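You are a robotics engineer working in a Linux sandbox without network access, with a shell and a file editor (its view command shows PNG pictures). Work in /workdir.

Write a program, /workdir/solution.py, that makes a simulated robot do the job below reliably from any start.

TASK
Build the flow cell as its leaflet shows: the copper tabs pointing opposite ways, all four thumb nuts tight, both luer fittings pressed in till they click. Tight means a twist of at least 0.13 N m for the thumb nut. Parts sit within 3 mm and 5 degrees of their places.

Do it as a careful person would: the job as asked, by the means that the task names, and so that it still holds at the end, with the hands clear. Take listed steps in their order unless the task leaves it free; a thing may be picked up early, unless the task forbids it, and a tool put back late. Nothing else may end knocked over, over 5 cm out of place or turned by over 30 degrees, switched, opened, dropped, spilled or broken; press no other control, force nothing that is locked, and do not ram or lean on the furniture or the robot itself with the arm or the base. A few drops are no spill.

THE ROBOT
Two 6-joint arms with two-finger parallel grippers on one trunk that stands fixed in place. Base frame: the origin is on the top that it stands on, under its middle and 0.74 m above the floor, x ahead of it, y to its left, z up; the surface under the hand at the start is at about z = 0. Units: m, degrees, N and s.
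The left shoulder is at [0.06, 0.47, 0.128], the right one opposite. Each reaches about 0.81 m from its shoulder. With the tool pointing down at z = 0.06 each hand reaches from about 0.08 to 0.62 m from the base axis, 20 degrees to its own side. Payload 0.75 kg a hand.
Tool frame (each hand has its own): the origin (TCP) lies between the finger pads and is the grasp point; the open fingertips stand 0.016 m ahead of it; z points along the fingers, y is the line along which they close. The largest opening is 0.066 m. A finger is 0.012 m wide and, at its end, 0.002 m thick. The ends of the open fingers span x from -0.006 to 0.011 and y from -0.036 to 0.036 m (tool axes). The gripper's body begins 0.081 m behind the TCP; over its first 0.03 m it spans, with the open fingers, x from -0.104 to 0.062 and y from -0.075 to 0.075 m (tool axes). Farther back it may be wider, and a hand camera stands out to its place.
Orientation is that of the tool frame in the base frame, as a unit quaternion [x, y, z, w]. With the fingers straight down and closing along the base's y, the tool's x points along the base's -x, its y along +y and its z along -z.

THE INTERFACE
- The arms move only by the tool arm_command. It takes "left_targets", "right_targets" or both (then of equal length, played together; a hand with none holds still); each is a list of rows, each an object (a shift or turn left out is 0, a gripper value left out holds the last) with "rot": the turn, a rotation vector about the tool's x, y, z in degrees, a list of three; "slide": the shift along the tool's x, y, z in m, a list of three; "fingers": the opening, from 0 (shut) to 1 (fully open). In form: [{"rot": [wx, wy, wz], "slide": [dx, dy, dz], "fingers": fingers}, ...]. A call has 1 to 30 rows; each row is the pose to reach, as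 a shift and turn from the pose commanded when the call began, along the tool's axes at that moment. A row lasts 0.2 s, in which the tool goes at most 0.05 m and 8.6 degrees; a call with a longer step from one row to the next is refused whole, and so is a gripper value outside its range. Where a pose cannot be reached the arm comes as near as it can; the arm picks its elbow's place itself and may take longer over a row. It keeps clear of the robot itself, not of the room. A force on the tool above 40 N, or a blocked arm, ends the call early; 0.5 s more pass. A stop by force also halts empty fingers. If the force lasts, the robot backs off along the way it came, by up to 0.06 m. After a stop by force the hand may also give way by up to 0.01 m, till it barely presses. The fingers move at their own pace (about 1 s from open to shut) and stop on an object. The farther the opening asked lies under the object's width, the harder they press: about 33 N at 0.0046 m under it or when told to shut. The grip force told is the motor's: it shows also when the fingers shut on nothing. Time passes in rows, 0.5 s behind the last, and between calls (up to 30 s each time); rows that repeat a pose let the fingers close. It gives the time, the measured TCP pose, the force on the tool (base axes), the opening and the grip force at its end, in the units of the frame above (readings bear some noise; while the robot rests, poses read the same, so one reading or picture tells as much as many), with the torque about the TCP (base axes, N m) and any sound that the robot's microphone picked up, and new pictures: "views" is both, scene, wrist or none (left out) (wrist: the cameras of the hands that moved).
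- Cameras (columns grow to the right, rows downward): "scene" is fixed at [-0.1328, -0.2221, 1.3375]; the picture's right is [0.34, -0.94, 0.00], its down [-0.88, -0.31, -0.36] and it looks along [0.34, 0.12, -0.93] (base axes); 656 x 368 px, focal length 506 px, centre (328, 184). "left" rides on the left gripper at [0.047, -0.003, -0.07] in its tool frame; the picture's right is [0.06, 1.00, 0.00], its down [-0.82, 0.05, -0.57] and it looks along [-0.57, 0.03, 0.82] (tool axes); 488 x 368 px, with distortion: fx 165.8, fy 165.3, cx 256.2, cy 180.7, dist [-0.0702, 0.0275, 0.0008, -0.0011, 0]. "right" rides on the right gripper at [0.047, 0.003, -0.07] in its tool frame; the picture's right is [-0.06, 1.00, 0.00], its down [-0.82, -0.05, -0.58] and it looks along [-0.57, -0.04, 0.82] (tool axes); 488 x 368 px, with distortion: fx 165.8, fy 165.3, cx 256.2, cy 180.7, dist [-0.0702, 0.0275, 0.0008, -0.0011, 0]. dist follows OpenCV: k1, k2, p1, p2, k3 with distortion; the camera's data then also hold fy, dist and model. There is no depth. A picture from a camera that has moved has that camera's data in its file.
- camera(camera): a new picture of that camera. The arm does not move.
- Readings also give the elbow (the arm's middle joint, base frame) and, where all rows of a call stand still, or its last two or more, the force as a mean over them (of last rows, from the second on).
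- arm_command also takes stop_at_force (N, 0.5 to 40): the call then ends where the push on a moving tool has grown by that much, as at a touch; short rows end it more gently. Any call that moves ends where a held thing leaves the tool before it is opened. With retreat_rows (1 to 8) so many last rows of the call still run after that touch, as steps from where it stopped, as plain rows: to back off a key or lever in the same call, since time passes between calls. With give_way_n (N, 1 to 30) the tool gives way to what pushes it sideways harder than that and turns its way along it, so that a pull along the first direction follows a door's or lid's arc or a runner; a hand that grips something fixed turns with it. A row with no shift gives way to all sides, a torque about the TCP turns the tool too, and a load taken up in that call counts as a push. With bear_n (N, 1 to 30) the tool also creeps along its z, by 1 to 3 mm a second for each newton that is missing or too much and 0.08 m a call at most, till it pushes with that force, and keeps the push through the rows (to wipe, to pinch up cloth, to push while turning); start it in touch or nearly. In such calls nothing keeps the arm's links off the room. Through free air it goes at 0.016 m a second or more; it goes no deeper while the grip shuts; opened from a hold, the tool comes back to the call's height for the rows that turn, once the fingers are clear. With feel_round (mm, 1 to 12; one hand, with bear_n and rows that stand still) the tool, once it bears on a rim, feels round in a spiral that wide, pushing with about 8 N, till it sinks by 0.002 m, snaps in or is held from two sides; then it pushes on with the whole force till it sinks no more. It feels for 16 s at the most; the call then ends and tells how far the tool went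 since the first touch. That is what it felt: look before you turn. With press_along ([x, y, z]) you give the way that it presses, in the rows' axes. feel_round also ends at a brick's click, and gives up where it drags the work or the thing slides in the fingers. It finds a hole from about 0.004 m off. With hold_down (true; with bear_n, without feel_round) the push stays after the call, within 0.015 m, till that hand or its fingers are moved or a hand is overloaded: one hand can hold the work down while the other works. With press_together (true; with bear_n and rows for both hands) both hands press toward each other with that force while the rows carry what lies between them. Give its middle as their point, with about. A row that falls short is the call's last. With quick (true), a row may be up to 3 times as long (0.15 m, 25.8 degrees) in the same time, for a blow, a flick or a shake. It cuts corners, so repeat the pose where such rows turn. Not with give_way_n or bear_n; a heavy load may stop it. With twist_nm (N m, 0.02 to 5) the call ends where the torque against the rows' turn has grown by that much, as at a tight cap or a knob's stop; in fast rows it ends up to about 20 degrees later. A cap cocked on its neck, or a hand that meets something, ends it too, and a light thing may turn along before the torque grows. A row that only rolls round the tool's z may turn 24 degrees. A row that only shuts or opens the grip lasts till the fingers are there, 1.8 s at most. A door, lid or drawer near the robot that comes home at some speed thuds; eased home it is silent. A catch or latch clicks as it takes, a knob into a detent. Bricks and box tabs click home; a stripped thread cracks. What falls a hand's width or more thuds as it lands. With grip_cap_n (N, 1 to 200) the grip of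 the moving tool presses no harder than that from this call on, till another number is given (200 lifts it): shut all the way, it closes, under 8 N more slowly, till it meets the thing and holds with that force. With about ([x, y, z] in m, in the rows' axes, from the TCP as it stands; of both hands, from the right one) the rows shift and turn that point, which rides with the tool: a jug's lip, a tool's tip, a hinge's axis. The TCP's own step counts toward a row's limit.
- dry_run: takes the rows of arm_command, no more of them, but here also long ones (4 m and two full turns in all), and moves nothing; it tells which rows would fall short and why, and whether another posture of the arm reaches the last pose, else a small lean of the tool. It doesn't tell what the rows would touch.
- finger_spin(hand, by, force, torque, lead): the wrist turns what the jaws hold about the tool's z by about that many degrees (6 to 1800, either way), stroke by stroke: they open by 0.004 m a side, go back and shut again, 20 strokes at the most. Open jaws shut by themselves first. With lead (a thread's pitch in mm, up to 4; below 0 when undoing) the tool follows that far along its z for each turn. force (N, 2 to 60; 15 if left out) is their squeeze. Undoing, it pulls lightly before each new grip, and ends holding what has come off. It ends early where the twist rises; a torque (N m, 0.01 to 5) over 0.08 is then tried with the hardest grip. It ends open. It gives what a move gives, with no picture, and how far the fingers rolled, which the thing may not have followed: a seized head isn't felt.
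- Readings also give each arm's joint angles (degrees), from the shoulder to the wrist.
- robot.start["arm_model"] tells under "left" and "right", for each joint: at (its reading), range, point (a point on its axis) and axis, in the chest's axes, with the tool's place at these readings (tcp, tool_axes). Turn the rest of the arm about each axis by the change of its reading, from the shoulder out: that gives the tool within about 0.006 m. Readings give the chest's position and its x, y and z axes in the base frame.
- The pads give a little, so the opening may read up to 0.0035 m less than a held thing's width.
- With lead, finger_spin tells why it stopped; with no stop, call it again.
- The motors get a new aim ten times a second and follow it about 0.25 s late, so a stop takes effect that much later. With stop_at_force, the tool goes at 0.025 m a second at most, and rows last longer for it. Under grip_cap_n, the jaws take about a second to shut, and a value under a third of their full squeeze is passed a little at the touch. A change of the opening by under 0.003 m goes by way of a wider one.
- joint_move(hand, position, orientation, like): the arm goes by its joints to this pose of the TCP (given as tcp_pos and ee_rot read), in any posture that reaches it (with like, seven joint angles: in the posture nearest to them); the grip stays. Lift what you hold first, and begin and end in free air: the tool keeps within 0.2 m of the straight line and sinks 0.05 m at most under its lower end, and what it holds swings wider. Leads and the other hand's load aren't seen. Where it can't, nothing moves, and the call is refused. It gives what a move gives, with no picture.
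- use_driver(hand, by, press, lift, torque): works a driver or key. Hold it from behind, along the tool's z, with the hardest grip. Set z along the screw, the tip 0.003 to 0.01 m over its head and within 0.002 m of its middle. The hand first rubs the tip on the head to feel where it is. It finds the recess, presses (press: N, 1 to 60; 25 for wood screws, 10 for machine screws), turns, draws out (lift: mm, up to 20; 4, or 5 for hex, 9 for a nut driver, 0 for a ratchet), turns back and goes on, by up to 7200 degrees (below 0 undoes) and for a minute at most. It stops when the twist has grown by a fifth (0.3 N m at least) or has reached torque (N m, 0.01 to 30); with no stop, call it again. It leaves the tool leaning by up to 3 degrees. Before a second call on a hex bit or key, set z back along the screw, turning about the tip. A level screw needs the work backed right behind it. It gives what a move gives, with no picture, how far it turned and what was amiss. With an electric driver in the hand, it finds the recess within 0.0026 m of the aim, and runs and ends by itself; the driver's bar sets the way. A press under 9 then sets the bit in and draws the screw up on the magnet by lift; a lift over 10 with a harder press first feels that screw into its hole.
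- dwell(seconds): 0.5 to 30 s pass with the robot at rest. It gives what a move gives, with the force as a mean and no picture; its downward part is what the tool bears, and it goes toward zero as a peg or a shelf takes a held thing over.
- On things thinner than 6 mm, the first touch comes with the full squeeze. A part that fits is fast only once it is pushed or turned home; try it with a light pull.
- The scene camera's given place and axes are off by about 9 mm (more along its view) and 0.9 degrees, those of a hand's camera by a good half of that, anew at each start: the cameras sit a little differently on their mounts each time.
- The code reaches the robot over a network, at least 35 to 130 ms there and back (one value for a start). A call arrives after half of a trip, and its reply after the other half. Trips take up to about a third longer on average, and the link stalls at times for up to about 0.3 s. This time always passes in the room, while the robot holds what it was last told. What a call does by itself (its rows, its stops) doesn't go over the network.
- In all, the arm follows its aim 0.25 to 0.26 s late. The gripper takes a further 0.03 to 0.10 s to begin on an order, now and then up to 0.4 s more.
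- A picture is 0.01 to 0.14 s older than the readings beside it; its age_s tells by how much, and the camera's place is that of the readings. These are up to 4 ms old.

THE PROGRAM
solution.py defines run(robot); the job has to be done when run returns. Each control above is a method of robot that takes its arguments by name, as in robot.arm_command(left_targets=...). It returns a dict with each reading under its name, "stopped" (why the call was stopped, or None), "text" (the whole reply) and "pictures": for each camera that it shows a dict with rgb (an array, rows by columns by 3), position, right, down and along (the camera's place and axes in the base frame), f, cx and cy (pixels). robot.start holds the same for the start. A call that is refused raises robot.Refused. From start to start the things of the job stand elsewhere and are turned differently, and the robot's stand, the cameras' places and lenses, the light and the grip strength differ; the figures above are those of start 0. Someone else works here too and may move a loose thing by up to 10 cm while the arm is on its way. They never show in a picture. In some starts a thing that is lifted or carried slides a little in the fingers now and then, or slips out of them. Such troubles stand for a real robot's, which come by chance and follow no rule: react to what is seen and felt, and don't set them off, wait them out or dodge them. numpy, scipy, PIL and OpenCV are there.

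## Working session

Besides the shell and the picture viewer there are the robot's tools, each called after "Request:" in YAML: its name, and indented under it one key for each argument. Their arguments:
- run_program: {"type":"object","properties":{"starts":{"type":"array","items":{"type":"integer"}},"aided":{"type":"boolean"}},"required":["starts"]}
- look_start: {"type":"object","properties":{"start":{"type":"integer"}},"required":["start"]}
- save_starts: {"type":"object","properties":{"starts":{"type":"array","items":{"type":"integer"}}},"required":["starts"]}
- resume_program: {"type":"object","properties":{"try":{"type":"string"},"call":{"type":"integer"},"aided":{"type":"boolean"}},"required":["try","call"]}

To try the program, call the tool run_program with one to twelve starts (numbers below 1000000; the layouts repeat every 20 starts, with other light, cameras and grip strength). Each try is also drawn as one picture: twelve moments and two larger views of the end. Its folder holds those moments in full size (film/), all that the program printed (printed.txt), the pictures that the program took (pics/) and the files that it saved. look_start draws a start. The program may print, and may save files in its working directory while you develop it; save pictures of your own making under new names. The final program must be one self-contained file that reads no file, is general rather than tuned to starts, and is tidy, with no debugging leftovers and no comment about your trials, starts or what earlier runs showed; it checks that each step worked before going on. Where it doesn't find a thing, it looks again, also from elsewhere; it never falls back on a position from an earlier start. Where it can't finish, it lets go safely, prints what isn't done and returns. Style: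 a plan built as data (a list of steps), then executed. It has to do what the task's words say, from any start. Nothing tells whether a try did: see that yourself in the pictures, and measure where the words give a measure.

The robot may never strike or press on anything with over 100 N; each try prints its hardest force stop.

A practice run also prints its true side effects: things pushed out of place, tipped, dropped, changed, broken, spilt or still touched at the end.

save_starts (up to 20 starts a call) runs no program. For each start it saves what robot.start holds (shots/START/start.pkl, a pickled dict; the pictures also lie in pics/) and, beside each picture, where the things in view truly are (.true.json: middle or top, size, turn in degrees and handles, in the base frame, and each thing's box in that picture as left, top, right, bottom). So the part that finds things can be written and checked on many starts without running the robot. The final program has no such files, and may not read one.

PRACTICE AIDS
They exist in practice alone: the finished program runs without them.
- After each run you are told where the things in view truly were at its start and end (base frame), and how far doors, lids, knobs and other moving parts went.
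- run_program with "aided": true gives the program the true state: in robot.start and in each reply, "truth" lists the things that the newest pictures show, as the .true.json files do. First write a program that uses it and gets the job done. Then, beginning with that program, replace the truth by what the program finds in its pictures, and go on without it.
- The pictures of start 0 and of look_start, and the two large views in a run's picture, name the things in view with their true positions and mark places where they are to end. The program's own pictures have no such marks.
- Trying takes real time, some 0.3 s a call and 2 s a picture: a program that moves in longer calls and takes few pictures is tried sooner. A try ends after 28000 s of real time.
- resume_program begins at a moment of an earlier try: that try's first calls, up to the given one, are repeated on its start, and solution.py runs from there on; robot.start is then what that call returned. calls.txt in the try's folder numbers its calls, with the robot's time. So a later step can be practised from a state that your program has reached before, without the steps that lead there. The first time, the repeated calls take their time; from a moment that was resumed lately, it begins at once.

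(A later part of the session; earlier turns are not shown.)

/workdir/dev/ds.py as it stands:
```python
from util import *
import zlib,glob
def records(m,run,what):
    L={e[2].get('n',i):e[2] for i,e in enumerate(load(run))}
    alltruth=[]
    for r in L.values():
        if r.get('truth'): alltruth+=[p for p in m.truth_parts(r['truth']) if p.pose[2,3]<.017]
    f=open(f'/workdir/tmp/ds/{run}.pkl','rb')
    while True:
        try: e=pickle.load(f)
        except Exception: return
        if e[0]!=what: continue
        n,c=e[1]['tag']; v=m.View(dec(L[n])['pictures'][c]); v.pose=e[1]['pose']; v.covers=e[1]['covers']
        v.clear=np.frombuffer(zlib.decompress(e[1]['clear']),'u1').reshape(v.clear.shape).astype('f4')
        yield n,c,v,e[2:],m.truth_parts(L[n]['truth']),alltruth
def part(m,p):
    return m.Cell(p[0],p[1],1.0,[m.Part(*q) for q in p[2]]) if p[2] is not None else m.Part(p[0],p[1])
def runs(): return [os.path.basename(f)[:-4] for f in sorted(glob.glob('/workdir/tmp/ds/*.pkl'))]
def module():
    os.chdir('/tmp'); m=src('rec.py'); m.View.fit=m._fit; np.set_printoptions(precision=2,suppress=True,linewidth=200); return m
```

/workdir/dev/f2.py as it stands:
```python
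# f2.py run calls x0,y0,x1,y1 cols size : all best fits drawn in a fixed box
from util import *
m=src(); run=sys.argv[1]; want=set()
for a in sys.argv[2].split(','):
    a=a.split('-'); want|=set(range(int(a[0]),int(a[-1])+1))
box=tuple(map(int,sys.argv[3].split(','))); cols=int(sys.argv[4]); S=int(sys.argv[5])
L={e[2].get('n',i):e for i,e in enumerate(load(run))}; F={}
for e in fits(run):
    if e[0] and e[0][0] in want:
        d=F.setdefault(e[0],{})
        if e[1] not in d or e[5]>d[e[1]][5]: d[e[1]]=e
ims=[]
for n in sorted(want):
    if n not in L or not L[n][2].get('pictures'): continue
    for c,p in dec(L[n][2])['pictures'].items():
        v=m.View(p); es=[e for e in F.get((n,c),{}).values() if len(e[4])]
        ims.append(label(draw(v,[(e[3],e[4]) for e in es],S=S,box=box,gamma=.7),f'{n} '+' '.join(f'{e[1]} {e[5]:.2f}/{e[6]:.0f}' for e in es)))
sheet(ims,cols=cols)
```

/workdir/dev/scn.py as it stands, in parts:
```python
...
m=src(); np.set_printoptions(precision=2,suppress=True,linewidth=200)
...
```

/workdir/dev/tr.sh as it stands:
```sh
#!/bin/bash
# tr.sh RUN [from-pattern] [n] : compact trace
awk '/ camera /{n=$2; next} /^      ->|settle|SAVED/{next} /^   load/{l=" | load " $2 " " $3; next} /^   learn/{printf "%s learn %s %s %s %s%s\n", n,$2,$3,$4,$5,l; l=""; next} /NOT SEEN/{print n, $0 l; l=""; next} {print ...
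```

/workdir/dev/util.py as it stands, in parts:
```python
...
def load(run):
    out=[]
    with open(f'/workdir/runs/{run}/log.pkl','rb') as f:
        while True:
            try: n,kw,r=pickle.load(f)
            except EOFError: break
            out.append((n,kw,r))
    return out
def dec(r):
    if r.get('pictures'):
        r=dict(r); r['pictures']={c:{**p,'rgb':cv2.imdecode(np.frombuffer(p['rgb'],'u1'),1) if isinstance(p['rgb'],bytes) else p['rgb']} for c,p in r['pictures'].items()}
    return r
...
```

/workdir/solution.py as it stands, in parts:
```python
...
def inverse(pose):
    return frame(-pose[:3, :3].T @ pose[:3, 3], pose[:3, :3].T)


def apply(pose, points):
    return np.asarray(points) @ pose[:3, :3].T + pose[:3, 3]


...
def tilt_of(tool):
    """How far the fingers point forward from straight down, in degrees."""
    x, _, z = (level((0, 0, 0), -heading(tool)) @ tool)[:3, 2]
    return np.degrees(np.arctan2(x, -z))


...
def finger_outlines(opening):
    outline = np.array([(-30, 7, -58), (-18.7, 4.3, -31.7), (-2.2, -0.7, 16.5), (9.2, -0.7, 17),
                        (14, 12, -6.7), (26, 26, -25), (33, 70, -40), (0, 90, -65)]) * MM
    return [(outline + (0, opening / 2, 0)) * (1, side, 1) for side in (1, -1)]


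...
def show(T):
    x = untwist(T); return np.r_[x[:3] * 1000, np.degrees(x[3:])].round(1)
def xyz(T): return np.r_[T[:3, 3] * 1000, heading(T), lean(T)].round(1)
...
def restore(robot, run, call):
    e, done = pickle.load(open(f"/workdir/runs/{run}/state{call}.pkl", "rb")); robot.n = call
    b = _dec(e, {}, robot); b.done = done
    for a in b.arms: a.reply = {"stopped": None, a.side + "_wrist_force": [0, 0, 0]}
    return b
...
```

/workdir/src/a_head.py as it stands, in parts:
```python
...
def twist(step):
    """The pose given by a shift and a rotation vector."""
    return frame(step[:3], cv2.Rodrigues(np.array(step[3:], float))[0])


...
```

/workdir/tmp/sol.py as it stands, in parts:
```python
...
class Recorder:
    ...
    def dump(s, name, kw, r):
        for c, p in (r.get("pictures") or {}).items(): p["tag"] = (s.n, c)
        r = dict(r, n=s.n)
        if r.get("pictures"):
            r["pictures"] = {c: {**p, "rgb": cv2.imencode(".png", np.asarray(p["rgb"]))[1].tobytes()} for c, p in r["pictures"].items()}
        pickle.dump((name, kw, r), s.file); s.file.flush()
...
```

View /workdir/runs/026_start63/film.png

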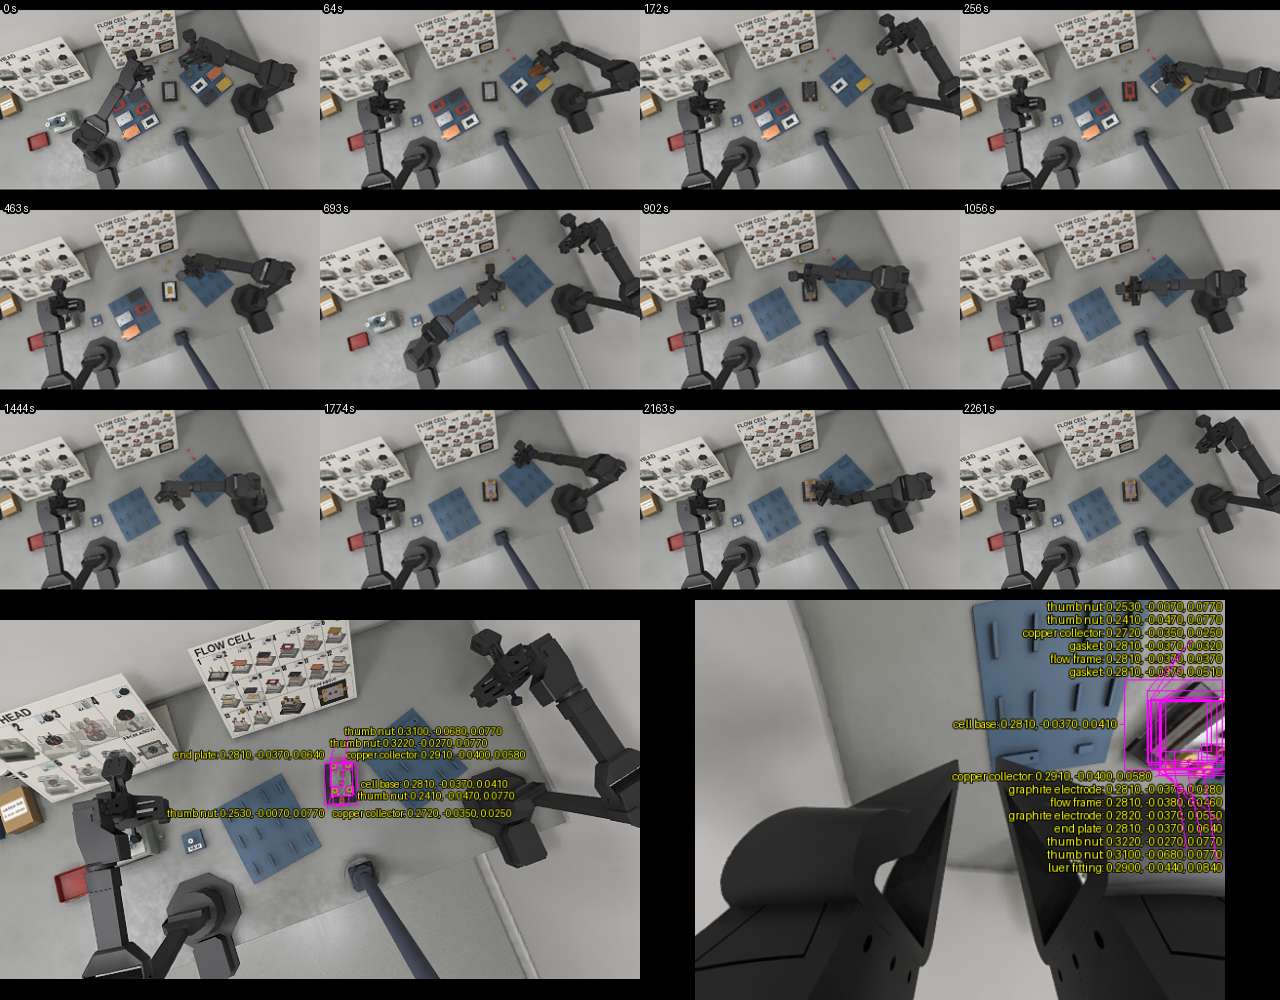

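```bash
cd /workdir && bash dev/tr.sh 026_start63 | awk '/STEP press_in 1 attempt 0/{p=1} p' | head -24 | cut -c1-150; bash dev/tr.sh 026_start63 | awk '/STEP press_in 1 attempt 5/{p=1} p' | grep -v "learn" | cut -c1-150; cat dev/v2.py; grep -n "camera" runs/026_start63/trace.txt | awk '$3>950 && $3<985{printf "%s ",$3}'
```

```text
STEP press_in 1 attempt 0 call 951
CHOICE luer right 0.13 tilt 0 [ 412.3 -256.8 0. -0. 0. ] call 951
 spot luer [ 412.3 -256.8 0. -0. 0. ] [(0.55, [427.0, -262.0, -0.0])]
 stance 0.77 0.92
953 learn lying luer 0.94 1.0
CHOICE luer right 3.99 tilt 38 [ 432.5 -260.6 -1. 34.6 0. ] call 953
955 learn lying luer 0.94 1.0
961 learn lying luer 0.85 1.0
967 learn lying luer 0.84 1.0
 bore 0.7982786
 at grip [-1. 1.5 -0.2 -0.3 -0. -1.2] 1.0
 width 0.0118 27.9
974 learn cell 0.97 0.72 innov | load 0.8 0.47
976 learn cell 0.93 0.2 innov | load 0.8 0.47
978 learn end plate 0.98 0.06 | load 0.8 0.47
981 learn end plate 0.96 0.13 | load 0.86 0.47
 miss [ 0. -0.5 -0.6 0.1 0.2 0.3] [0.2, 0.3, 3.1]
 dip 0 [0. 0.]
 grope 0.7 0.8
984 learn end plate 0.96 0.13 | load 0.7 0.49
 miss [-2.6 -0.9 -1.9 0. 1.6 0.5] [-2.8, -5.6, 10.1]
 dip 1 [1. 0.4]
988 learn end plate 0.89 0.15 | load 0.77 0.47
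 miss [-1.1 -0.5 -4.3 -0.6 1.1 0.3] [-3.8, -3.1, 9.0]
STEP press_in 1 attempt 5 call 1177
CHOICE luer right 0.14 tilt 0 [ 443.2 -250.8 6. 39.2 0. ] call 1177
 spot luer [ 443.2 -250.8 6. 39.2 0. ] [(0.54, [428.0, -258.0, -0.0])]
 stance 0.78 0.92
CHOICE luer right 3.23 tilt 38 [ 430.6 -255.3 -1. 39.6 0. ] call 1179
 bore 0.7988371
 at grip [ 0.3 0.2 0.2 -0.1 0.3 -1.2] 1.1
 width 0.0113 28.3
 miss [ 0.4 0.2 0. 0.3 -0. 0.2] [1.2, 0.9, 3.6]
 # 1200 arm_command heard: snap
 dip 0 [0. 0.]
 grope 0.75 0.93
 miss [-5.2 -3.1 -1.2 -0. 4.5 -0.1] [-2.1, -5.6, 11.9]
 dip 1 [2.1 1.2]
 grope 0.72 0.82
 miss [-2.1 -1.8 -3.5 0.5 2.6 0.8] [0.2, -1.1, 8.7]
 dip 2 [3. 1.5]
 miss [ 0.4 -2.1 -3.5 0. 1.3 0.8] [0.0, -0.3, 10.0]
 dip 3 [3.2 3.2]
 miss [ 0.6 0.3 -3.6 0.1 1.2 0.5] [-0.1, -0.8, 9.4]
 truth cell base [0.281, -0.037, 0.041] -17.0 0 [0.0, 0.082]
 truth luer fitting [0.29, -0.044, 0.084] 54.0 180 [0.069, 0.099]
 truth luer fitting [0.268, -0.033, 0.076] -59.0 0 [0.061, 0.091]
 truth cell base [0.281, -0.037, 0.041] -17.0 0 [0.0, 0.082]
 truth copper collector [0.291, -0.04, 0.058] -17.0 0 [0.057, 0.059]
 truth flow frame [0.281, -0.038, 0.046] -16.0 0 [0.042, 0.05]
 truth membrane plate [0.281, -0.037, 0.042] 164.0 0 [0.041, 0.042]
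 truth flow frame [0.281, -0.037, 0.037] 164.0 0 [0.033, 0.041]
 truth gasket [0.281, -0.037, 0.032] -16.0 0 [0.031, 0.033]
 truth copper collector [0.272, -0.035, 0.025] 164.0 0 [0.024, 0.026]
 truth end plate [0.281, -0.037, 0.064] -16.0 0 [0.059, 0.069]
 truth thumb nut [0.322, -0.027, 0.077] 174.0 0 [0.069, 0.085]
 truth thumb nut [0.241, -0.047, 0.077] -31.0 0 [0.069, 0.085]
 truth thumb nut [0.31, -0.068, 0.077] -27.0 0 [0.069, 0.085]
 truth thumb nut [0.253, -0.007, 0.077] -4.0 0 [0.069, 0.085]
 truth luer fitting [0.29, -0.044, 0.084] 54.0 180 [0.069, 0.099]
 truth luer fitting [0.268, -0.033, 0.076] -59.0 0 [0.061, 0.091]
 truth new roller [0.265, 0.44, 0.022] -90.0 0 [0.012, 0.032]
 truth roller holder [0.265, 0.44, 0.011] -90.0 0 [0.0, 0.021]
from util import *
run=sys.argv[1]; want=[int(x) for x in sys.argv[2].split(',')]; x0,y0,x1,y1=map(int,sys.argv[3].split(',')); S=float(sys.argv[5])
L={e[2].get('n',i):e for i,e in enumerate(load(run))}; ims=[]
for n in want:
    for c,p in dec(L[n][2]).get('pictures',{}).items(): ims.append(label(cv2.resize(p['rgb'][y0:y1,x0:x1],None,fx=S,fy=S,interpolation=cv2.INTER_CUBIC),f'{n} {c}'))
sheet(ims,cols=int(sys.argv[4]))
951 953 955 961 967 971 974 976 978 981 984 
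```

```bash
cd /workdir/dev && python3 v2.py 026_start63 953,955,961,967,974,981 200,130,320,230 3 4
```

```text
(no output)
```

View /workdir/tmp/a.png

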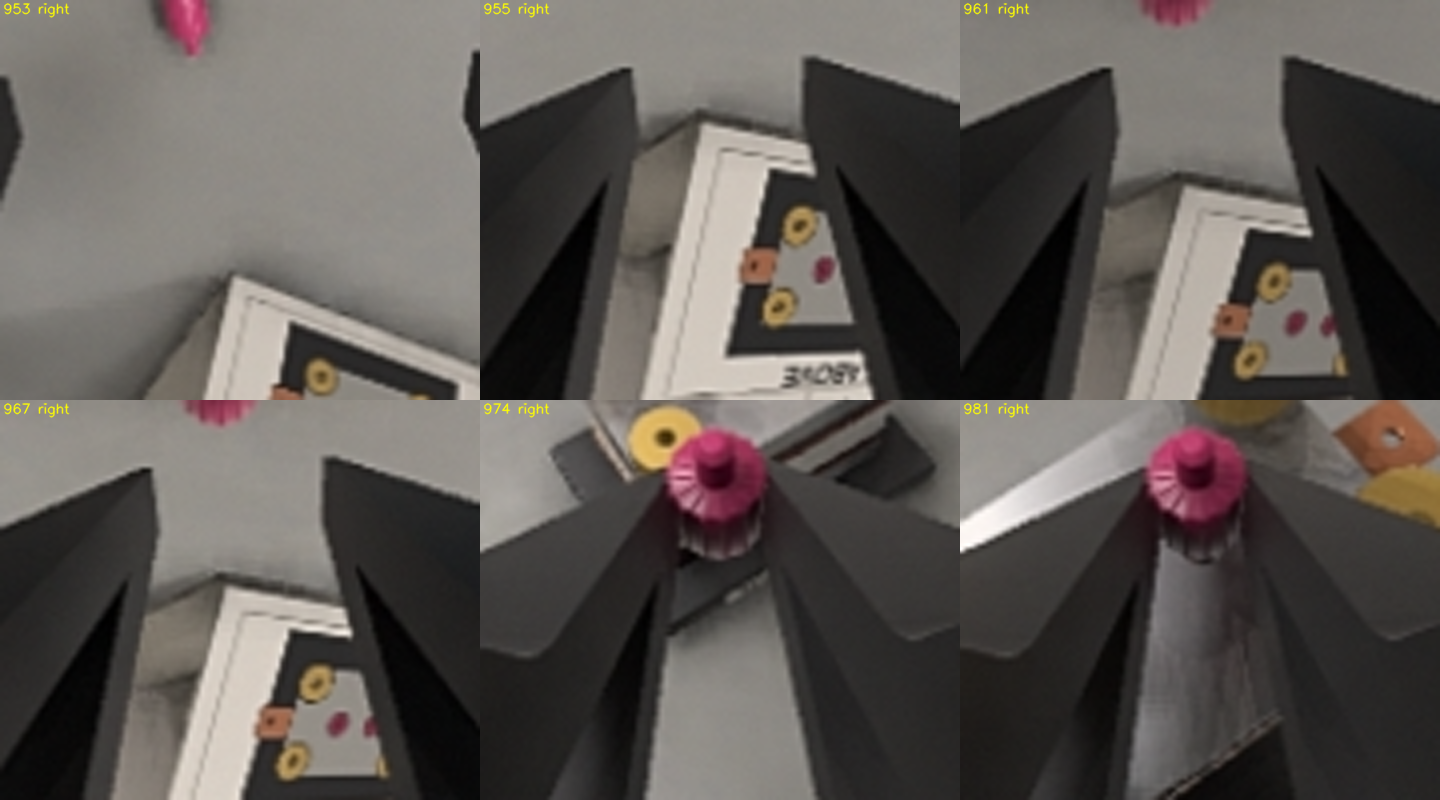

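```bash
cd /workdir/dev && grep -n "camera" ../runs/026_start63/trace.txt | awk '$3>906 && $3<951{printf "%s ",$3}'; python3 v2.py 026_start63 953,961,967,974,918,932 215,85,295,185 6 3.2; python3 - <<'E'
from util import *
L={e[2].get('n',i):e for i,e in enumerate(load('026_start63'))}
print([n for n in range(906,951) if L[n][0]=='camera'])
E
```

```text
909 911 913 919 928 931 933 935 938 941 943 [909, 911, 913, 919, 928, 931, 933, 935, 938, 941, 943]
```

View /workdir/tmp/a.png

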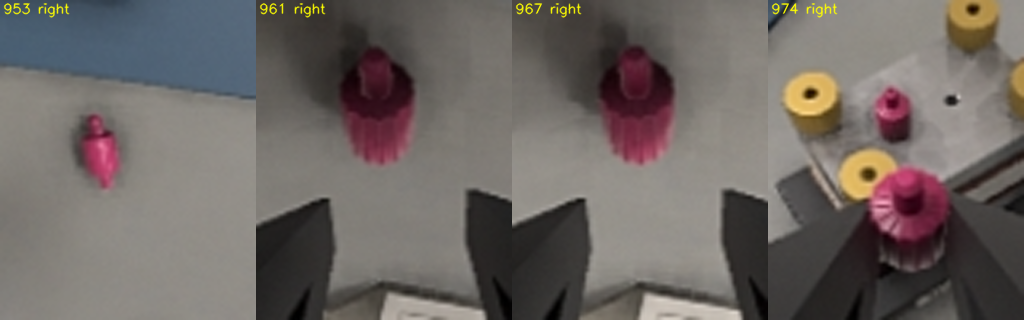

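```bash
cd /workdir/dev && python3 v2.py 026_start63 913,919,928,935,974,981 225,95,295,185 6 3.4
```

```text
(no output)
```

View /workdir/tmp/a.png

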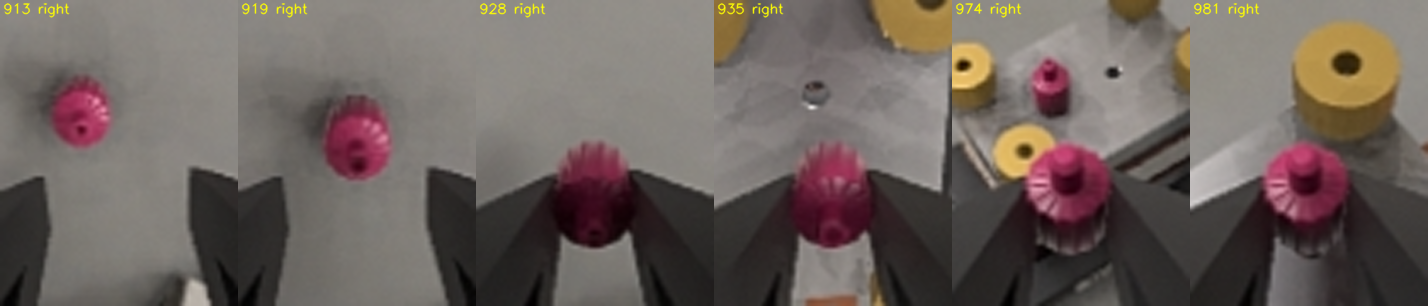

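```bash
cd /workdir/dev && python3 v2.py 026_start63 976,978,981,984,988 130,40,390,260 3 1.8; python3 - <<'E'
from util import *
import importlib.util,os
os.chdir('/tmp')
s=importlib.util.spec_from_file_location('s','/workdir/solution.py'); m=importlib.util.module_from_spec(s); s.loader.exec_module(m)
class R: pass
b=m.restore(R(),'026_start63',996)
a=b.arms[0]
print(m.xyz(b.cell.pose)); T=m.inverse(b.cell.pose)@a.pose
print(m.xyz(T), m.tilt_of(T)); print(T[:3,:3].round(2).tolist()); print(m.show(a.hold)); print(np.degrees(a.joints))
for o in m.finger_outlines(a.opening): print((m.apply(T,o)*1000).round().tolist())
E
```

```text
[283.9 -42.4   0.1 162.9   0.2]
[ -6.9   8.   84.9  55.9 125.7] -54.34172186965264
[[-0.33, -0.83, -0.45], [-0.48, 0.56, -0.67], [0.81, -0.0, -0.58]]
[ -8.2  -0.1  22.5  -1.5 128.4   1. ]
[ 72.3  10.8 123.  -94.9  25.3 -60.7]
[[19.0, 69.0, 94.0], [5.0, 44.0, 88.0], [-18.0, 1.0, 73.0], [-22.0, -5.0, 82.0], [-23.0, 16.0, 100.0], [-30.0, 30.0, 121.0], [-62.0, 62.0, 135.0], [-57.0, 106.0, 123.0]]
[[40.0, 54.0, 94.0], [22.0, 33.0, 88.0], [-9.0, -5.0, 74.0], [-13.0, -11.0, 82.0], [6.0, -4.0, 100.0], [22.0, -6.0, 121.0], [63.0, -24.0, 135.0], [102.0, -2.0, 123.0]]
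```

View /workdir/tmp/a.png

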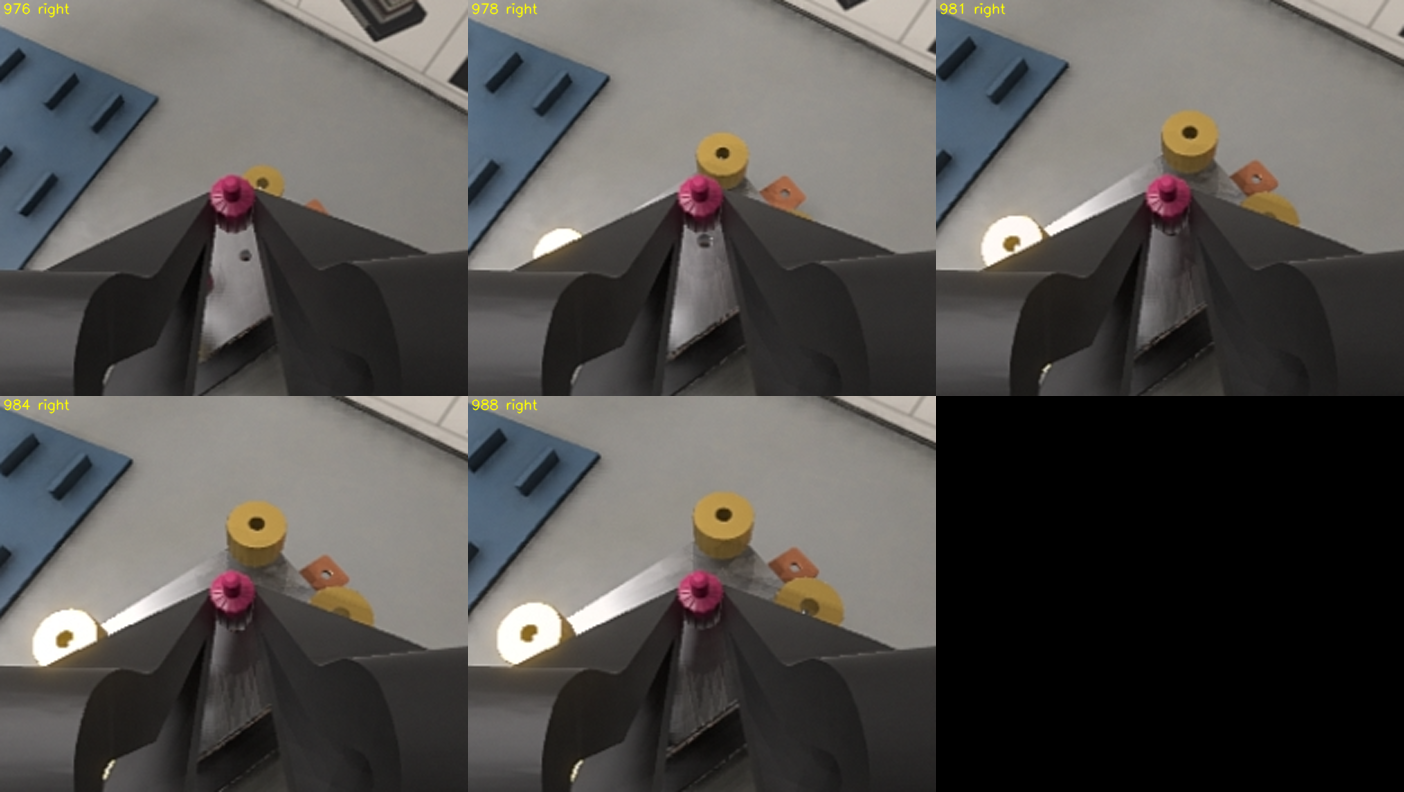

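```bash
cd /workdir && bash dev/tr.sh 026_start69 | awk '/STEP stack gasket attempt 0/{c++} c==1' | head -42 | cut -c1-150; echo; bash dev/tr.sh 026_start63 | awk '/STEP put_on 0 attempt 0/{p=1} p' | head -14 | cut -c1-150
```

```text
STEP stack gasket attempt 0 call 69
 candidate gasket 0.81 [325. 134. 15. 86.1 0. ]
 candidate gasket 0.8 [427. 245. 15. 86.1 0. ]
CHOICE gasket left 1.66 tilt 35 [325. 134. 15. 86.1 0. ] call 71
 spot gasket [325. 134. 15. 86.1 0. ] [(0.66, [315.0, 156.0, 80.0])]
73 learn gasket 0.85 1.0 innov
CHOICE gasket left 1.68 tilt 35 [316.8 147.5 14.8 79.6 0.1] call 73
76 NOT SEEN gasket 0.5 1.0
TROUBLE stack gasket the gasket doesn't lie as it seemed to
 truth: [('cell', [308, -45, 41], -176.0, 0), ('copper', [248, 279, 16], 83.0, 0), ('gasket', [321, 134, 16], -97.0, 0), ('frame', [232, 145, 19], -97
STEP stack gasket attempt 1 call 77
CHOICE gasket left 1.68 tilt 35 [316.8 147.5 14.8 79.6 0.1] call 77
 spot gasket [316.8 147.5 14.8 79.6 0.1] [(0.79, [314.0, 148.0, 80.0])]
79 learn gasket 0.86 1.0 innov
CHOICE gasket left 1.68 tilt 35 [312.7 141.3 14.8 79. 0.3] call 79
82 NOT SEEN gasket 0.58 1.0
TROUBLE stack gasket the gasket doesn't lie as it seemed to
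 truth: [('cell', [308, -45, 41], -176.0, 0), ('copper', [248, 279, 16], 83.0, 0), ('gasket', [321, 134, 16], -97.0, 0), ('frame', [232, 145, 19], -97
STEP stack gasket attempt 2 call 83
CHOICE gasket left 1.68 tilt 35 [312.7 141.3 14.8 79. 0.3] call 83
 spot gasket [312.7 141.3 14.8 79. 0.3] [(0.83, [313.0, 144.0, 80.0])]
85 learn gasket 0.96 1.0 innov
CHOICE gasket left 1.68 tilt 35 [313.1 140.3 15. 79.1 0.3] call 85
88 NOT SEEN gasket 0.54 1.0
TROUBLE stack gasket the gasket doesn't lie as it seemed to
 truth: [('cell', [308, -45, 41], -176.0, 0), ('copper', [248, 279, 16], 83.0, 0), ('gasket', [321, 134, 16], -97.0, 0), ('frame', [232, 145, 19], -97
STEP stack gasket attempt 3 call 89
CHOICE gasket left 1.68 tilt 35 [313.1 140.3 15. 79.1 0.3] call 89
 spot gasket [313.1 140.3 15. 79.1 0.3] [(0.84, [313.0, 140.0, 80.0])]
91 learn gasket 0.94 1.0 innov
CHOICE gasket left 1.68 tilt 35 [313.6 139.4 15. 79.2 0.4] call 91
94 learn gasket 0.98 1.0 innov
97 learn gasket 0.98 1.0 innov
 at grip [ 1.3 0.5 -0.3 -0.1 0.2 -0.4] 2.3
 width 0.0572 22.6
104 learn cell 0.84 0.78 innov | load 0.86 0.9
106 learn cell 0.95 0.52 innov | load 0.85 0.9
109 learn cell 0.93 0.42 innov | load 0.88 0.89
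 miss [-0.3 -0.3 -0.7 0.1 0. -0. ] [-0.4, -1.9, 1.8]
 dip 0 [0. 0.]
111 learn cell 0.96 0.38 innov | load 0.81 0.89
 miss [-0.4 -0.3 -8.2 -0.1 0. 0.1] [0.0, -0.7, 2.3]

STEP put_on 0 attempt 0 call 341
 candidate nut 0.69 [148.3 -80.2 0. -0. 0. ]
 candidate nut 0.67 [ 447. -116.5 0. -0. 0. ]
 candidate nut 0.67 [405.7 -65.4 0. -0. 0. ]
 candidate nut 0.66 [480. -27.4 0. -0. 0. ]
CHOICE nut right 0.05 tilt 0 [ 447. -116.5 0. -0. 0. ] call 343
 spot nut [ 447. -116.5 0. -0. 0. ] [(0.75, [461.0, -112.0, -0.0]), (0.72, [418.0, -62.0, -0.0]), (0.64, [494.0, -23.0, -0.0])]
345 learn nut 0.99 1.0 innov
CHOICE nut right 0.21 tilt 0 [ 462.4 -111.5 -2.5 -0. 0. ] call 345
347 NOT SEEN nut 0.0 1.0
TROUBLE put_on 0 the nut doesn't lie as it seemed to
 truth: [('cell', [282, -35, 41], -17.0, 0), ('nut', [161, -73, 8], 107.0, 0), ('nut', [421, -56, 8], -69.0, 0), ('nut', [497, -16, 8], -64.0, 0), ('n
STEP put_on 0 attempt 1 call 348
CHOICE nut right 0.21 tilt 0 [ 462.4 -111.5 -2.5 -0. 0. ] call 348
```

```bash
cd /workdir && for r in 63 69; do echo == $r; grep -h "STEP run_down\|stroke\|straddle\|tighten\|TROUBLE" runs/026_start$r/trace.txt | grep -v "STEP tighten" | awk '/stroke/{printf "%s/%s(%s) ", $3,$5,$0~/\[/?substr($0,index($0,"[")):""; next} {print}' | tr -s ' ' | sed 's/\[ /[/g' | cut -c1-330; done
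```

```text
== 63
TROUBLE put_on 0 the nut doesn't lie as it seemed to
STEP run_down 0 attempt 0 call 371
 straddle right 0 -135 [0.1 -0.9 -1.6] 179.8
134/0.08([-0.4 -0.2 -1. ]) 134/0.11([-0.2 -0.6 -3.5]) 134/0.06([0.2 -1.5 -3.7]) 134/0.09([-0. -0.6 -1.6]) 134/0.09([-0.1 -0.8 -0.9]) 134/0.06([-0.3 0. 0. ]) 134/0.08([-0.6 0.4 0.4]) 51/-0.22([-1.1 -0.7 0.4]) -116/-0.27([7.7 -0.8 1.1]) STEP run_down 1 attempt 0 call 438
 straddle right 1 -135 [0.3 -0.4 -1.1] 179.9
134/0.07([-0.4 0.2 -1.7]) 134/0.06([-0.5 0.3 -1.8]) 134/0.08([-0.1 -0.5 -1.2]) 134/0.09([-0.4 0.3 -0.5]) 133/0.09([-0.2 -0.5 -1.8]) 134/0.09([-0.4 -0.1 -0.3]) 134/0.09([-0.3 -0.4 -0.7]) 44/-0.24([-1. -0.2 1.4]) TROUBLE run_down 1 the nut isn't down yet
STEP run_down 1 attempt 1 call 480
 straddle right 1 -135 [-1.8 -0.2 -0. ] 179.9
-124/-0.29([0.1 -0.3 -0.5]) -115/-0.3([-0.4 -0. -2.2]) STEP run_down 2 attempt 0 call 517
 straddle right 2 -135 [0.5 0.2 0.5] 179.9
134/0.09([-0.6 0.6 -0.8]) 134/0.12([-0. -0. -2.5]) 134/0.09([-0.4 -0.1 -2.8]) 134/0.09([-1. -0.9 -3.8]) 134/0.08([-1.5 0.8 0.9]) 134/0.07([-1.8 1.3 0.8]) 134/0.12([-1.8 1.1 0.5]) 98/-0.23([-5.5 2.5 -0.3]) -111/-0.39([7.7 -0.5 1.5]) STEP run_down 3 attempt 0 call 588
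 straddle right 3 -135 [0.6 -1.4 -1.5] 179.9
134/0.08([-0.7 -0.5 -3.4]) 134/0.06([-1. -0.5 -3.2]) 134/0.06([-0.8 -0.8 -1.3]) 134/0.09([-1. -0.2 -0.2]) 134/0.06([-1.2 0.4 -0.9]) 133/0.1([-1. -0. -0.8]) 134/0.08([-1.1 0.4 -0.4]) 68/-0.27([-5.2 0.1 -0. ]) TROUBLE run_down 3 the nut isn't down yet
STEP run_down 3 attempt 1 call 631
 straddle right 3 -136 [-1.7 -0.8 2. ] 179.8
-114/-0.32([-0.3 -0.6 -0.9]) -128/-0.29([-5.6 -1.3 -0.8]) straddle right 0 -135 [0.2 -0.6 -0.4] 179.9
 tighten 0 8 [11 0 15 13 20 21 25] 1.5 0.0194
 straddle right 0 -135 [-0.1 -0. -0.4] 179.8
 tighten 0 6 [25 23 29] 0.8 0.0192
 straddle right 1 -135 [-0.2 -0.2 0.7] 179.9
 tighten 1 9 [18 13 10 18] 2.7 0.0194
 straddle right 1 -135 [3. 0.9 0.9] 179.8
 tighten 1 8 [14 29 33] 1.4 0.0192
 straddle right 2 -135 [-1.2 -1.1 -1.8] 179.7
 tighten 2 7 [13 23 26] 1.6 0.0195
 straddle right 3 -135 [0.5 -0.9 -1.3] 179.7
 tighten 3 8 [14 20 19 24] 0.4 0.0195
 straddle right 0 -136 [0.4 -0.3 -1.1] 179.9
 tighten 0 7 [9 19 24 25] 1.4 0.0194
 straddle right 1 -135 [1.6 -0.4 -1.4] 179.7
 tighten 1 7 [19 21 19 26] 2.2 0.0191
 straddle right 2 -135 [0.7 0.4 -0.9] 179.9
 tighten 2 7 [14 18 27 8 13] 2.6 0.0191
 straddle right 2 -135 [-2.4 -0.3 0.7] 179.7
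 tighten 2 6 [5 23 30] 1.3 0.0193
 straddle right 3 -135 [1.8 -0. -0.9] 179.7
 tighten 3 8 [8 10 18] 2.5 0.0192
 straddle right 3 -136 [-1.1 -0.6 -0.3] 179.8
 tighten 3 8 [21 10 11] 2.4 0.0196
 straddle right 3 -136 [0.9 -1. -0.7] 179.9
 tighten 3 8 [18 23 12] 2.9 0.0188
 straddle right 3 -135 [-1.1 -0.9 -0.2] 180.0
 tighten 3 7 [21 18 15] 2.6 0.0198
TROUBLE press_in 1 the luer didn't click
TROUBLE press_in 1 the luer won't go in
TROUBLE press_in 1 the luer didn't click
TROUBLE press_in 1 the luer didn't click
TROUBLE press_in 1 the luer won't go in
== 69
TROUBLE stack gasket the gasket doesn't lie as it seemed to
TROUBLE stack gasket the gasket doesn't lie as it seemed to
TROUBLE stack gasket the gasket doesn't lie as it seemed to
STEP run_down 0 attempt 0 call 383
 straddle right 0 -136 [-1.1 -0.1 -2.7] 179.4
134/0.03([-0.9 0.9 -2.6]) 134/0.06([-0.9 -0.1 -4.3]) 134/0.03([-1.2 1.2 -2.1]) 134/0.08([-1.1 1. -3.1]) 134/0.08([-0.5 -0.7 -3.2]) 134/0.1([0.3 -1.3 -0.6]) 134/0.04([1.2 -3.1 -0.2]) 98/-0.24([-1.5 -0.3 4.3]) -131/-0.13([6.7 -2.2 3.1]) STEP run_down 1 attempt 0 call 450
 straddle right 1 -136 [0.3 0.3 -0.1] 179.6
134/0.08([0.7 -0.5 -1.2]) 134/0.08([1.1 -1.6 -2.2]) 134/0.09([1.1 -1.8 -2.5]) 134/0.09([1. -1.9 -2.8]) 134/0.09([1.1 -1.2 -1.3]) 135/0.06([0.7 -0.7 -0.5]) 134/0.1([0.7 -1.1 -0.7]) 44/-0.19([1. 0.1 -0.2]) -121/-0.25([9. -0.1 1.3]) STEP run_down 2 attempt 0 call 519
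 straddle right 2 -136 [-0. 1. -2.1] 179.9
134/0.1([-0. -0.5 -2.5]) 134/0.08([0.2 -1.8 -2.8]) 134/0.07([0.4 -2.4 -2.8]) 134/0.08([0.5 -3.2 -2.2]) 134/0.1([0.1 -1.3 1.7]) 135/0.08([-0.2 -0.4 0.6]) 134/0.05([-0.1 -0.8 -0.5]) 108/-0.19([-1.4 0.6 -0.6]) -68/-0.04([13.3 -8.8 2.5]) STEP run_down 3 attempt 0 call 600
 straddle right 3 -136 [-0.5 -0.5 0.4] 179.9
134/0.08([-0.7 1. -0.8]) 134/0.04([-1. 1. -2.5]) 134/0.05([-0.7 0.7 -1.8]) 134/0.05([-0.5 0.1 -1.8]) 134/0.08([-0.7 1.1 -0.5]) 134/0.06([-1.2 1.7 0.1]) 134/0.08([-0.7 0.7 -0. ]) 65/-0.27([-5.3 1.1 -0.1]) TROUBLE run_down 3 the nut isn't down yet
STEP run_down 3 attempt 1 call 646
 straddle right 3 -136 [-0.7 -0.2 -0.5] 179.8
-79/-0.31([3.9 -3.9 -0.4]) -129/-0.25([-3.2 0.1 -2.8]) straddle right 0 -136 [-0.6 -0.1 0.4] 179.8
 tighten 0 6 [6 15 16 11 15 17 19 23 15 11] 2.5 0.0197
 straddle right 0 -136 [-0.2 -0.3 -0.3] 179.9
 tighten 0 7 [9 7 24 20 20] 2.6 0.0198
 straddle right 1 -136 [-0.8 1.1 -0.8] 179.9
 tighten 1 7 [10 12 17 18 26 25] 1.0 0.0197
 straddle right 1 -135 [-0.6 0. 0.5] 179.9
 tighten 1 6 [22 19 8 11] 3.1 0.0192
 straddle right 1 -136 [-1. -0.1 0.4] 179.7
 tighten 1 8 [26 17 18 13 13] 3.2 0.0191
 straddle right 1 -136 [0.4 0. 0.1] 179.7
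 tighten 1 7 [20 24 19 7] 2.6 0.0198
 straddle right 2 -136 [0.6 0.1 2. ] 179.8
 tighten 2 5 [9 16 15 21 23] 0.8 0.0198
 straddle right 2 -136 [-1. -0.3 -1.8] 179.9
 tighten 2 8 [19 24 -1 12] 2.7 0.0194
 straddle right 2 -135 [0.8 2. 0.3] 179.7
 tighten 2 6 [19 25 22] 1.8 0.0196
 straddle right 3 -136 [0.1 0.1 -0. ] 179.7
 tighten 3 8 [8 7 8 13 18 16 22] 2.3 0.0195
 straddle right 3 -136 [1. 1.8 -1.4] 179.7
 tighten 3 7 [9 20 25 22] 2.2 0.0197
 straddle right 0 -136 [-1.9 0.1 -3.4] 179.7
 tighten 0 6 [15 9 10 19 22 22] 1.6 0.0196
 straddle right 0 -136 [0.4 1.9 -2. ] 179.8
 tighten 0 7 [24 24 17] 1.6 0.0201
 straddle right 1 -136 [-0.7 -0. 0. ] 179.7
 tighten 1 6 [13 16 21 17 18 8 10] 3.5 0.0193
 straddle right 1 -136 [0.3 0.1 0.5] 179.7
 tighten 1 8 [19 13 7 15] 2.3 0.0195
 straddle right 1 -136 [0.1 0.4 -1.1] 180.0
 tighten 1 7 [19 12 4 21 25] 1.1 0.0194
 straddle right 1 -136 [-1.2 -0. -0.2] 179.6
 tighten 1 8 [19 7 9] 2.7 0.0188
TROUBLE tighten 1 the nut isn't tight yet
 straddle right 1 -136 [0.2 0.6 -0.9] 179.8
 tighten 1 6 [17 18 14 12] 2.6 0.0195
 straddle right 1 -136 [-0.9 0.7 -0.5] 179.6
 tighten 1 8 [17 17 12 12] 3.1 0.0191
 straddle right 1 -136 [-0.1 0.2 0.9] 180.0
 tighten 1 7 [25 25 16] 1.8 0.0199
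 straddle right 2 -136 [-1.7 -0.7 -0.4] 179.7
 tighten 2 6 [17 21 24] 0.4 0.0197
 straddle right 3 -137 [2.3 -0.1 1. ] 179.9
 tighten 3 7 [11 14 17 20 24] 2.4 0.0196
 straddle right 3 -136 [-0.2 0.9 -0.5] 179.8
 tighten 3 6 [25 26 18] 1.3 0.0198
```

```bash
cd /workdir/dev && grep -n "mount" ../runs/026_start69/trace.txt | head -8; awk '/STEP stack gasket attempt 0/{c++} c==1' ../runs/026_start69/trace.txt | grep "learn\|->" | head -14 | cut -c1-170; python3 f2.py 026_start69 73,76,91,94 120,0,400,220 4 350
```

```text
4:   mount 0 0.97
5:mount [ 47.2   2.5 -66.  -26.5 -28.3  90.2]
10:   mount 0 0.99
11:mount [ 47.5  -3.3 -68.4 -28.4 -26.2  83.4]
701:   # 420 arm_command stopped in row 11 (right hand): the torque grew by the amount asked; the commanded pose is now the measured one
704:   # 424 arm_command stopped in row 2 (right hand): the torque grew by the amount asked; the commanded pose is now the measured one
774:   # 488 arm_command stopped in row 9 (right hand): the torque grew by the amount asked; the commanded pose is now the measured one
777:   # 492 arm_command stopped in row 3 (right hand): the torque grew by the amount asked; the commanded pose is now the measured one
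   learn gasket 0.85 1.0 innov [ -9.1   0.5 -10.9   0.8  -0.2  -0.3] offs [-0.3 -0.9 -1.  -0.4  1.1  0.5] sd [0.7 0.1 0.7]
      -> [316.8 147.5  14.8  79.6   0.1]
   learn gasket 0.86 1.0 innov [-4.6 -1.2 -2.5  0.2 -1.4 -0.3] offs [-0.9 -0.8 -0.8  0.7  1.6 -1.4] sd [0.7 0.1 0.6]
      -> [312.7 141.3  14.8  79.    0.3]
   learn gasket 0.96 1.0 innov [-2.4 -1.2 -0.4 -0.1 -0.8 -0.9] offs [-1.2 -0.7 -0.6  1.4  1.6 -2. ] sd [0.7 0.1 0.6]
      -> [313.1 140.3  15.   79.1   0.3]
   learn gasket 0.94 1.0 innov [ 0.5 -0.6 -0.2  0.  -0.8 -0.7] offs [-1.4 -0.7 -0.4  1.9  1.5 -2.6] sd [0.7 0.1 0.6]
      -> [313.6 139.4  15.   79.2   0.4]
   learn gasket 0.98 1.0 innov [-3.9 -7.1  3.8 -0.5 -0.3 -0.4] offs [-0.9 -0.6  0.6  3.5 -0.9 -0.8] sd [0.2 0.1 0.1]
      -> [320.7 132.3  14.9  82.3   0.4]
   learn gasket 0.98 1.0 innov [-0.1  0.1  0.4  0.  -0.  -0. ] offs [-1.1 -0.5  0.6  3.6 -0.9 -0.9] sd [0.1 0.1 0.1]
      -> [321.4 132.8  15.   82.4   0.4]
   learn cell 0.84 0.78 innov [-1.2  4.1 -2.1  0.1 -0.1  0.2] offs [-1.1 -0.6  0.5  3.7 -0.9 -0.8] sd [0.1 0.3 0.3]
      -> [309.5 -45.3  -0.3   3.7   0.1]
```

View /workdir/tmp/a.png

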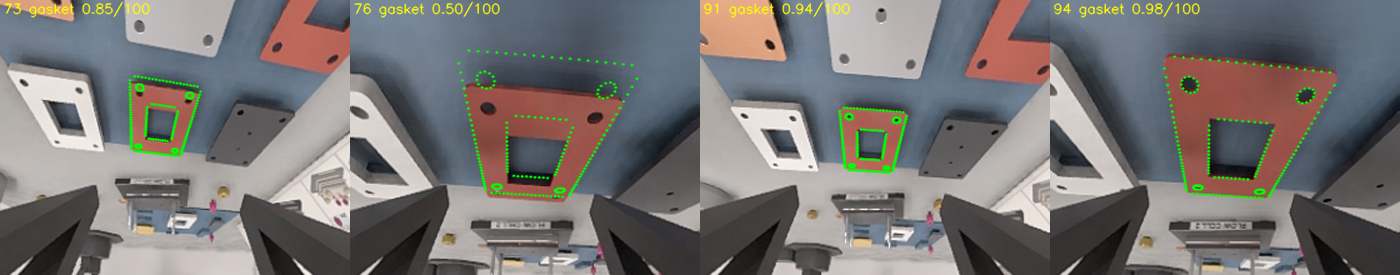

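```bash
cd /workdir/dev && cat util.py | head -40; cat > t14.py <<'E'
from util import *
import ds,glob,pickle,os
m=ds.module()
def fits(run):
    f=open(f'/workdir/runs/{run}/fits.pkl','rb')
    while 1:
        try: yield pickle.load(f)
        except EOFError: return
out=[]
for run in sys.argv[1:]:
    best={}
    for tag,kind,first,pose,E,sup,sh in fits(run):
        if kind=='luer' and tag and np.linalg.norm(m.apply(pose,(0,0,.015))-m.apply(m.inverse(m.twist([.047,0,-.068,*np.radians([-27,-27,87])])),(0.003,0,.013)))<0.012:
            if tag not in best or sup>best[tag][1]: best[tag]=(pose,sup)
    for e in load(run):
        n=e[2].get('n')
        for c in ('left','right'):
            if (n,c) in best:
                p=dec(e[2])['pictures'][c]; p=dict(p); pose,sup=best[(n,c)]
                out.append((run,n,p,pose,sup))
    print(run,len(best))
pickle.dump([(r,n,{**p,'rgb':cv2.imencode('.png',p['rgb'])[1]},a,s) for r,n,p,a,s in out],open('/workdir/tmp/held.pkl','wb'))
E
python3 t14.py $(cd ../runs; ls -d 025_* 026_*)
```

```text
import pickle,cv2,numpy as np,os,sys
def load(run):
    out=[]
    with open(f'/workdir/runs/{run}/log.pkl','rb') as f:
        while True:
            try: n,kw,r=pickle.load(f)
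            except EOFError: break
            out.append((n,kw,r))
    return out
def dec(r):
    if r.get('pictures'):
        r=dict(r); r['pictures']={c:{**p,'rgb':cv2.imdecode(np.frombuffer(p['rgb'],'u1'),1) if isinstance(p['rgb'],bytes) else p['rgb']} for c,p in r['pictures'].items()}
    return r
def src(*names):
    import glob,types
    m=types.ModuleType('sol'); sys.modules['sol']=m
    code=''.join(open(f).read() for f in sorted(glob.glob('/workdir/src/*.py')))+''.join(open('/workdir/dev/'+n).read() for n in names)
    open('/workdir/tmp/sol.py','w').write(code); exec(compile(code,'/workdir/tmp/sol.py','exec'),m.__dict__); return m
def draw(v,items,S=500,pad=12,gamma=1,box=None):
    U=[v.pixels(E[:,:3]@T[:3,:3].T+T[:3,3]) for T,E in items]
    if box is None:
        A=np.vstack(U); x0,y0=np.maximum(A.min(0)-pad,0).astype(int); x1,y1=(A.max(0)+pad).astype(int)
    else: x0,y0,x1,y1=box
    c=v.rgb[y0:y1,x0:x1]
    if c.size==0: c=v.rgb; x0=y0=0
    c=((c/255.)**gamma*255).astype('u1'); S=S/max(c.shape[:2])
    im=cv2.resize(c,None,fx=S,fy=S,interpolation=cv2.INTER_CUBIC)
    for k,uv in enumerate(U):
        for u in np.clip(uv,-999,999): cv2.circle(im,tuple(np.round(((u-(x0,y0)+.5)*S-.5)*16).astype(int).tolist()),12,[(0,255,0),(0,0,255),(255,0,255),(0,255,255)][k%4],-1,cv2.LINE_AA,4)
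    return im
def label(im,t): im=np.ascontiguousarray(im); cv2.putText(im,t,(3,13),0,.45,(255,255,0),1,cv2.LINE_AA); return im
def sheet(ims,out='/workdir/tmp/a.png',cols=3):
    h=max(i.shape[0] for i in ims);w=max(i.shape[1] for i in ims); M=np.zeros((h*((len(ims)+cols-1)//cols),w*min(cols,len(ims)),3),'u1')
    for k,i in enumerate(ims): M[(k//cols)*h:(k//cols)*h+i.shape[0],(k%cols)*w:(k%cols)*w+i.shape[1]]=i
    cv2.imwrite(out,M[...,::-1])
def fits(run):
    F=[]; f=open(f'/workdir/runs/{run}/fits.pkl','rb')
    while True:
        try: F.append(pickle.load(f))
        except EOFError: return F
025_start41 0
025_start43 15
025_start46 0
025_start47 0
025_start49 0
025_start50 0
025_start52 13
025_start54 0
025_start55 0
025_start56 0
025_start57 0
025_start59 12
026_start60 12
026_start63 68
026_start69 12
026_start72 8
```

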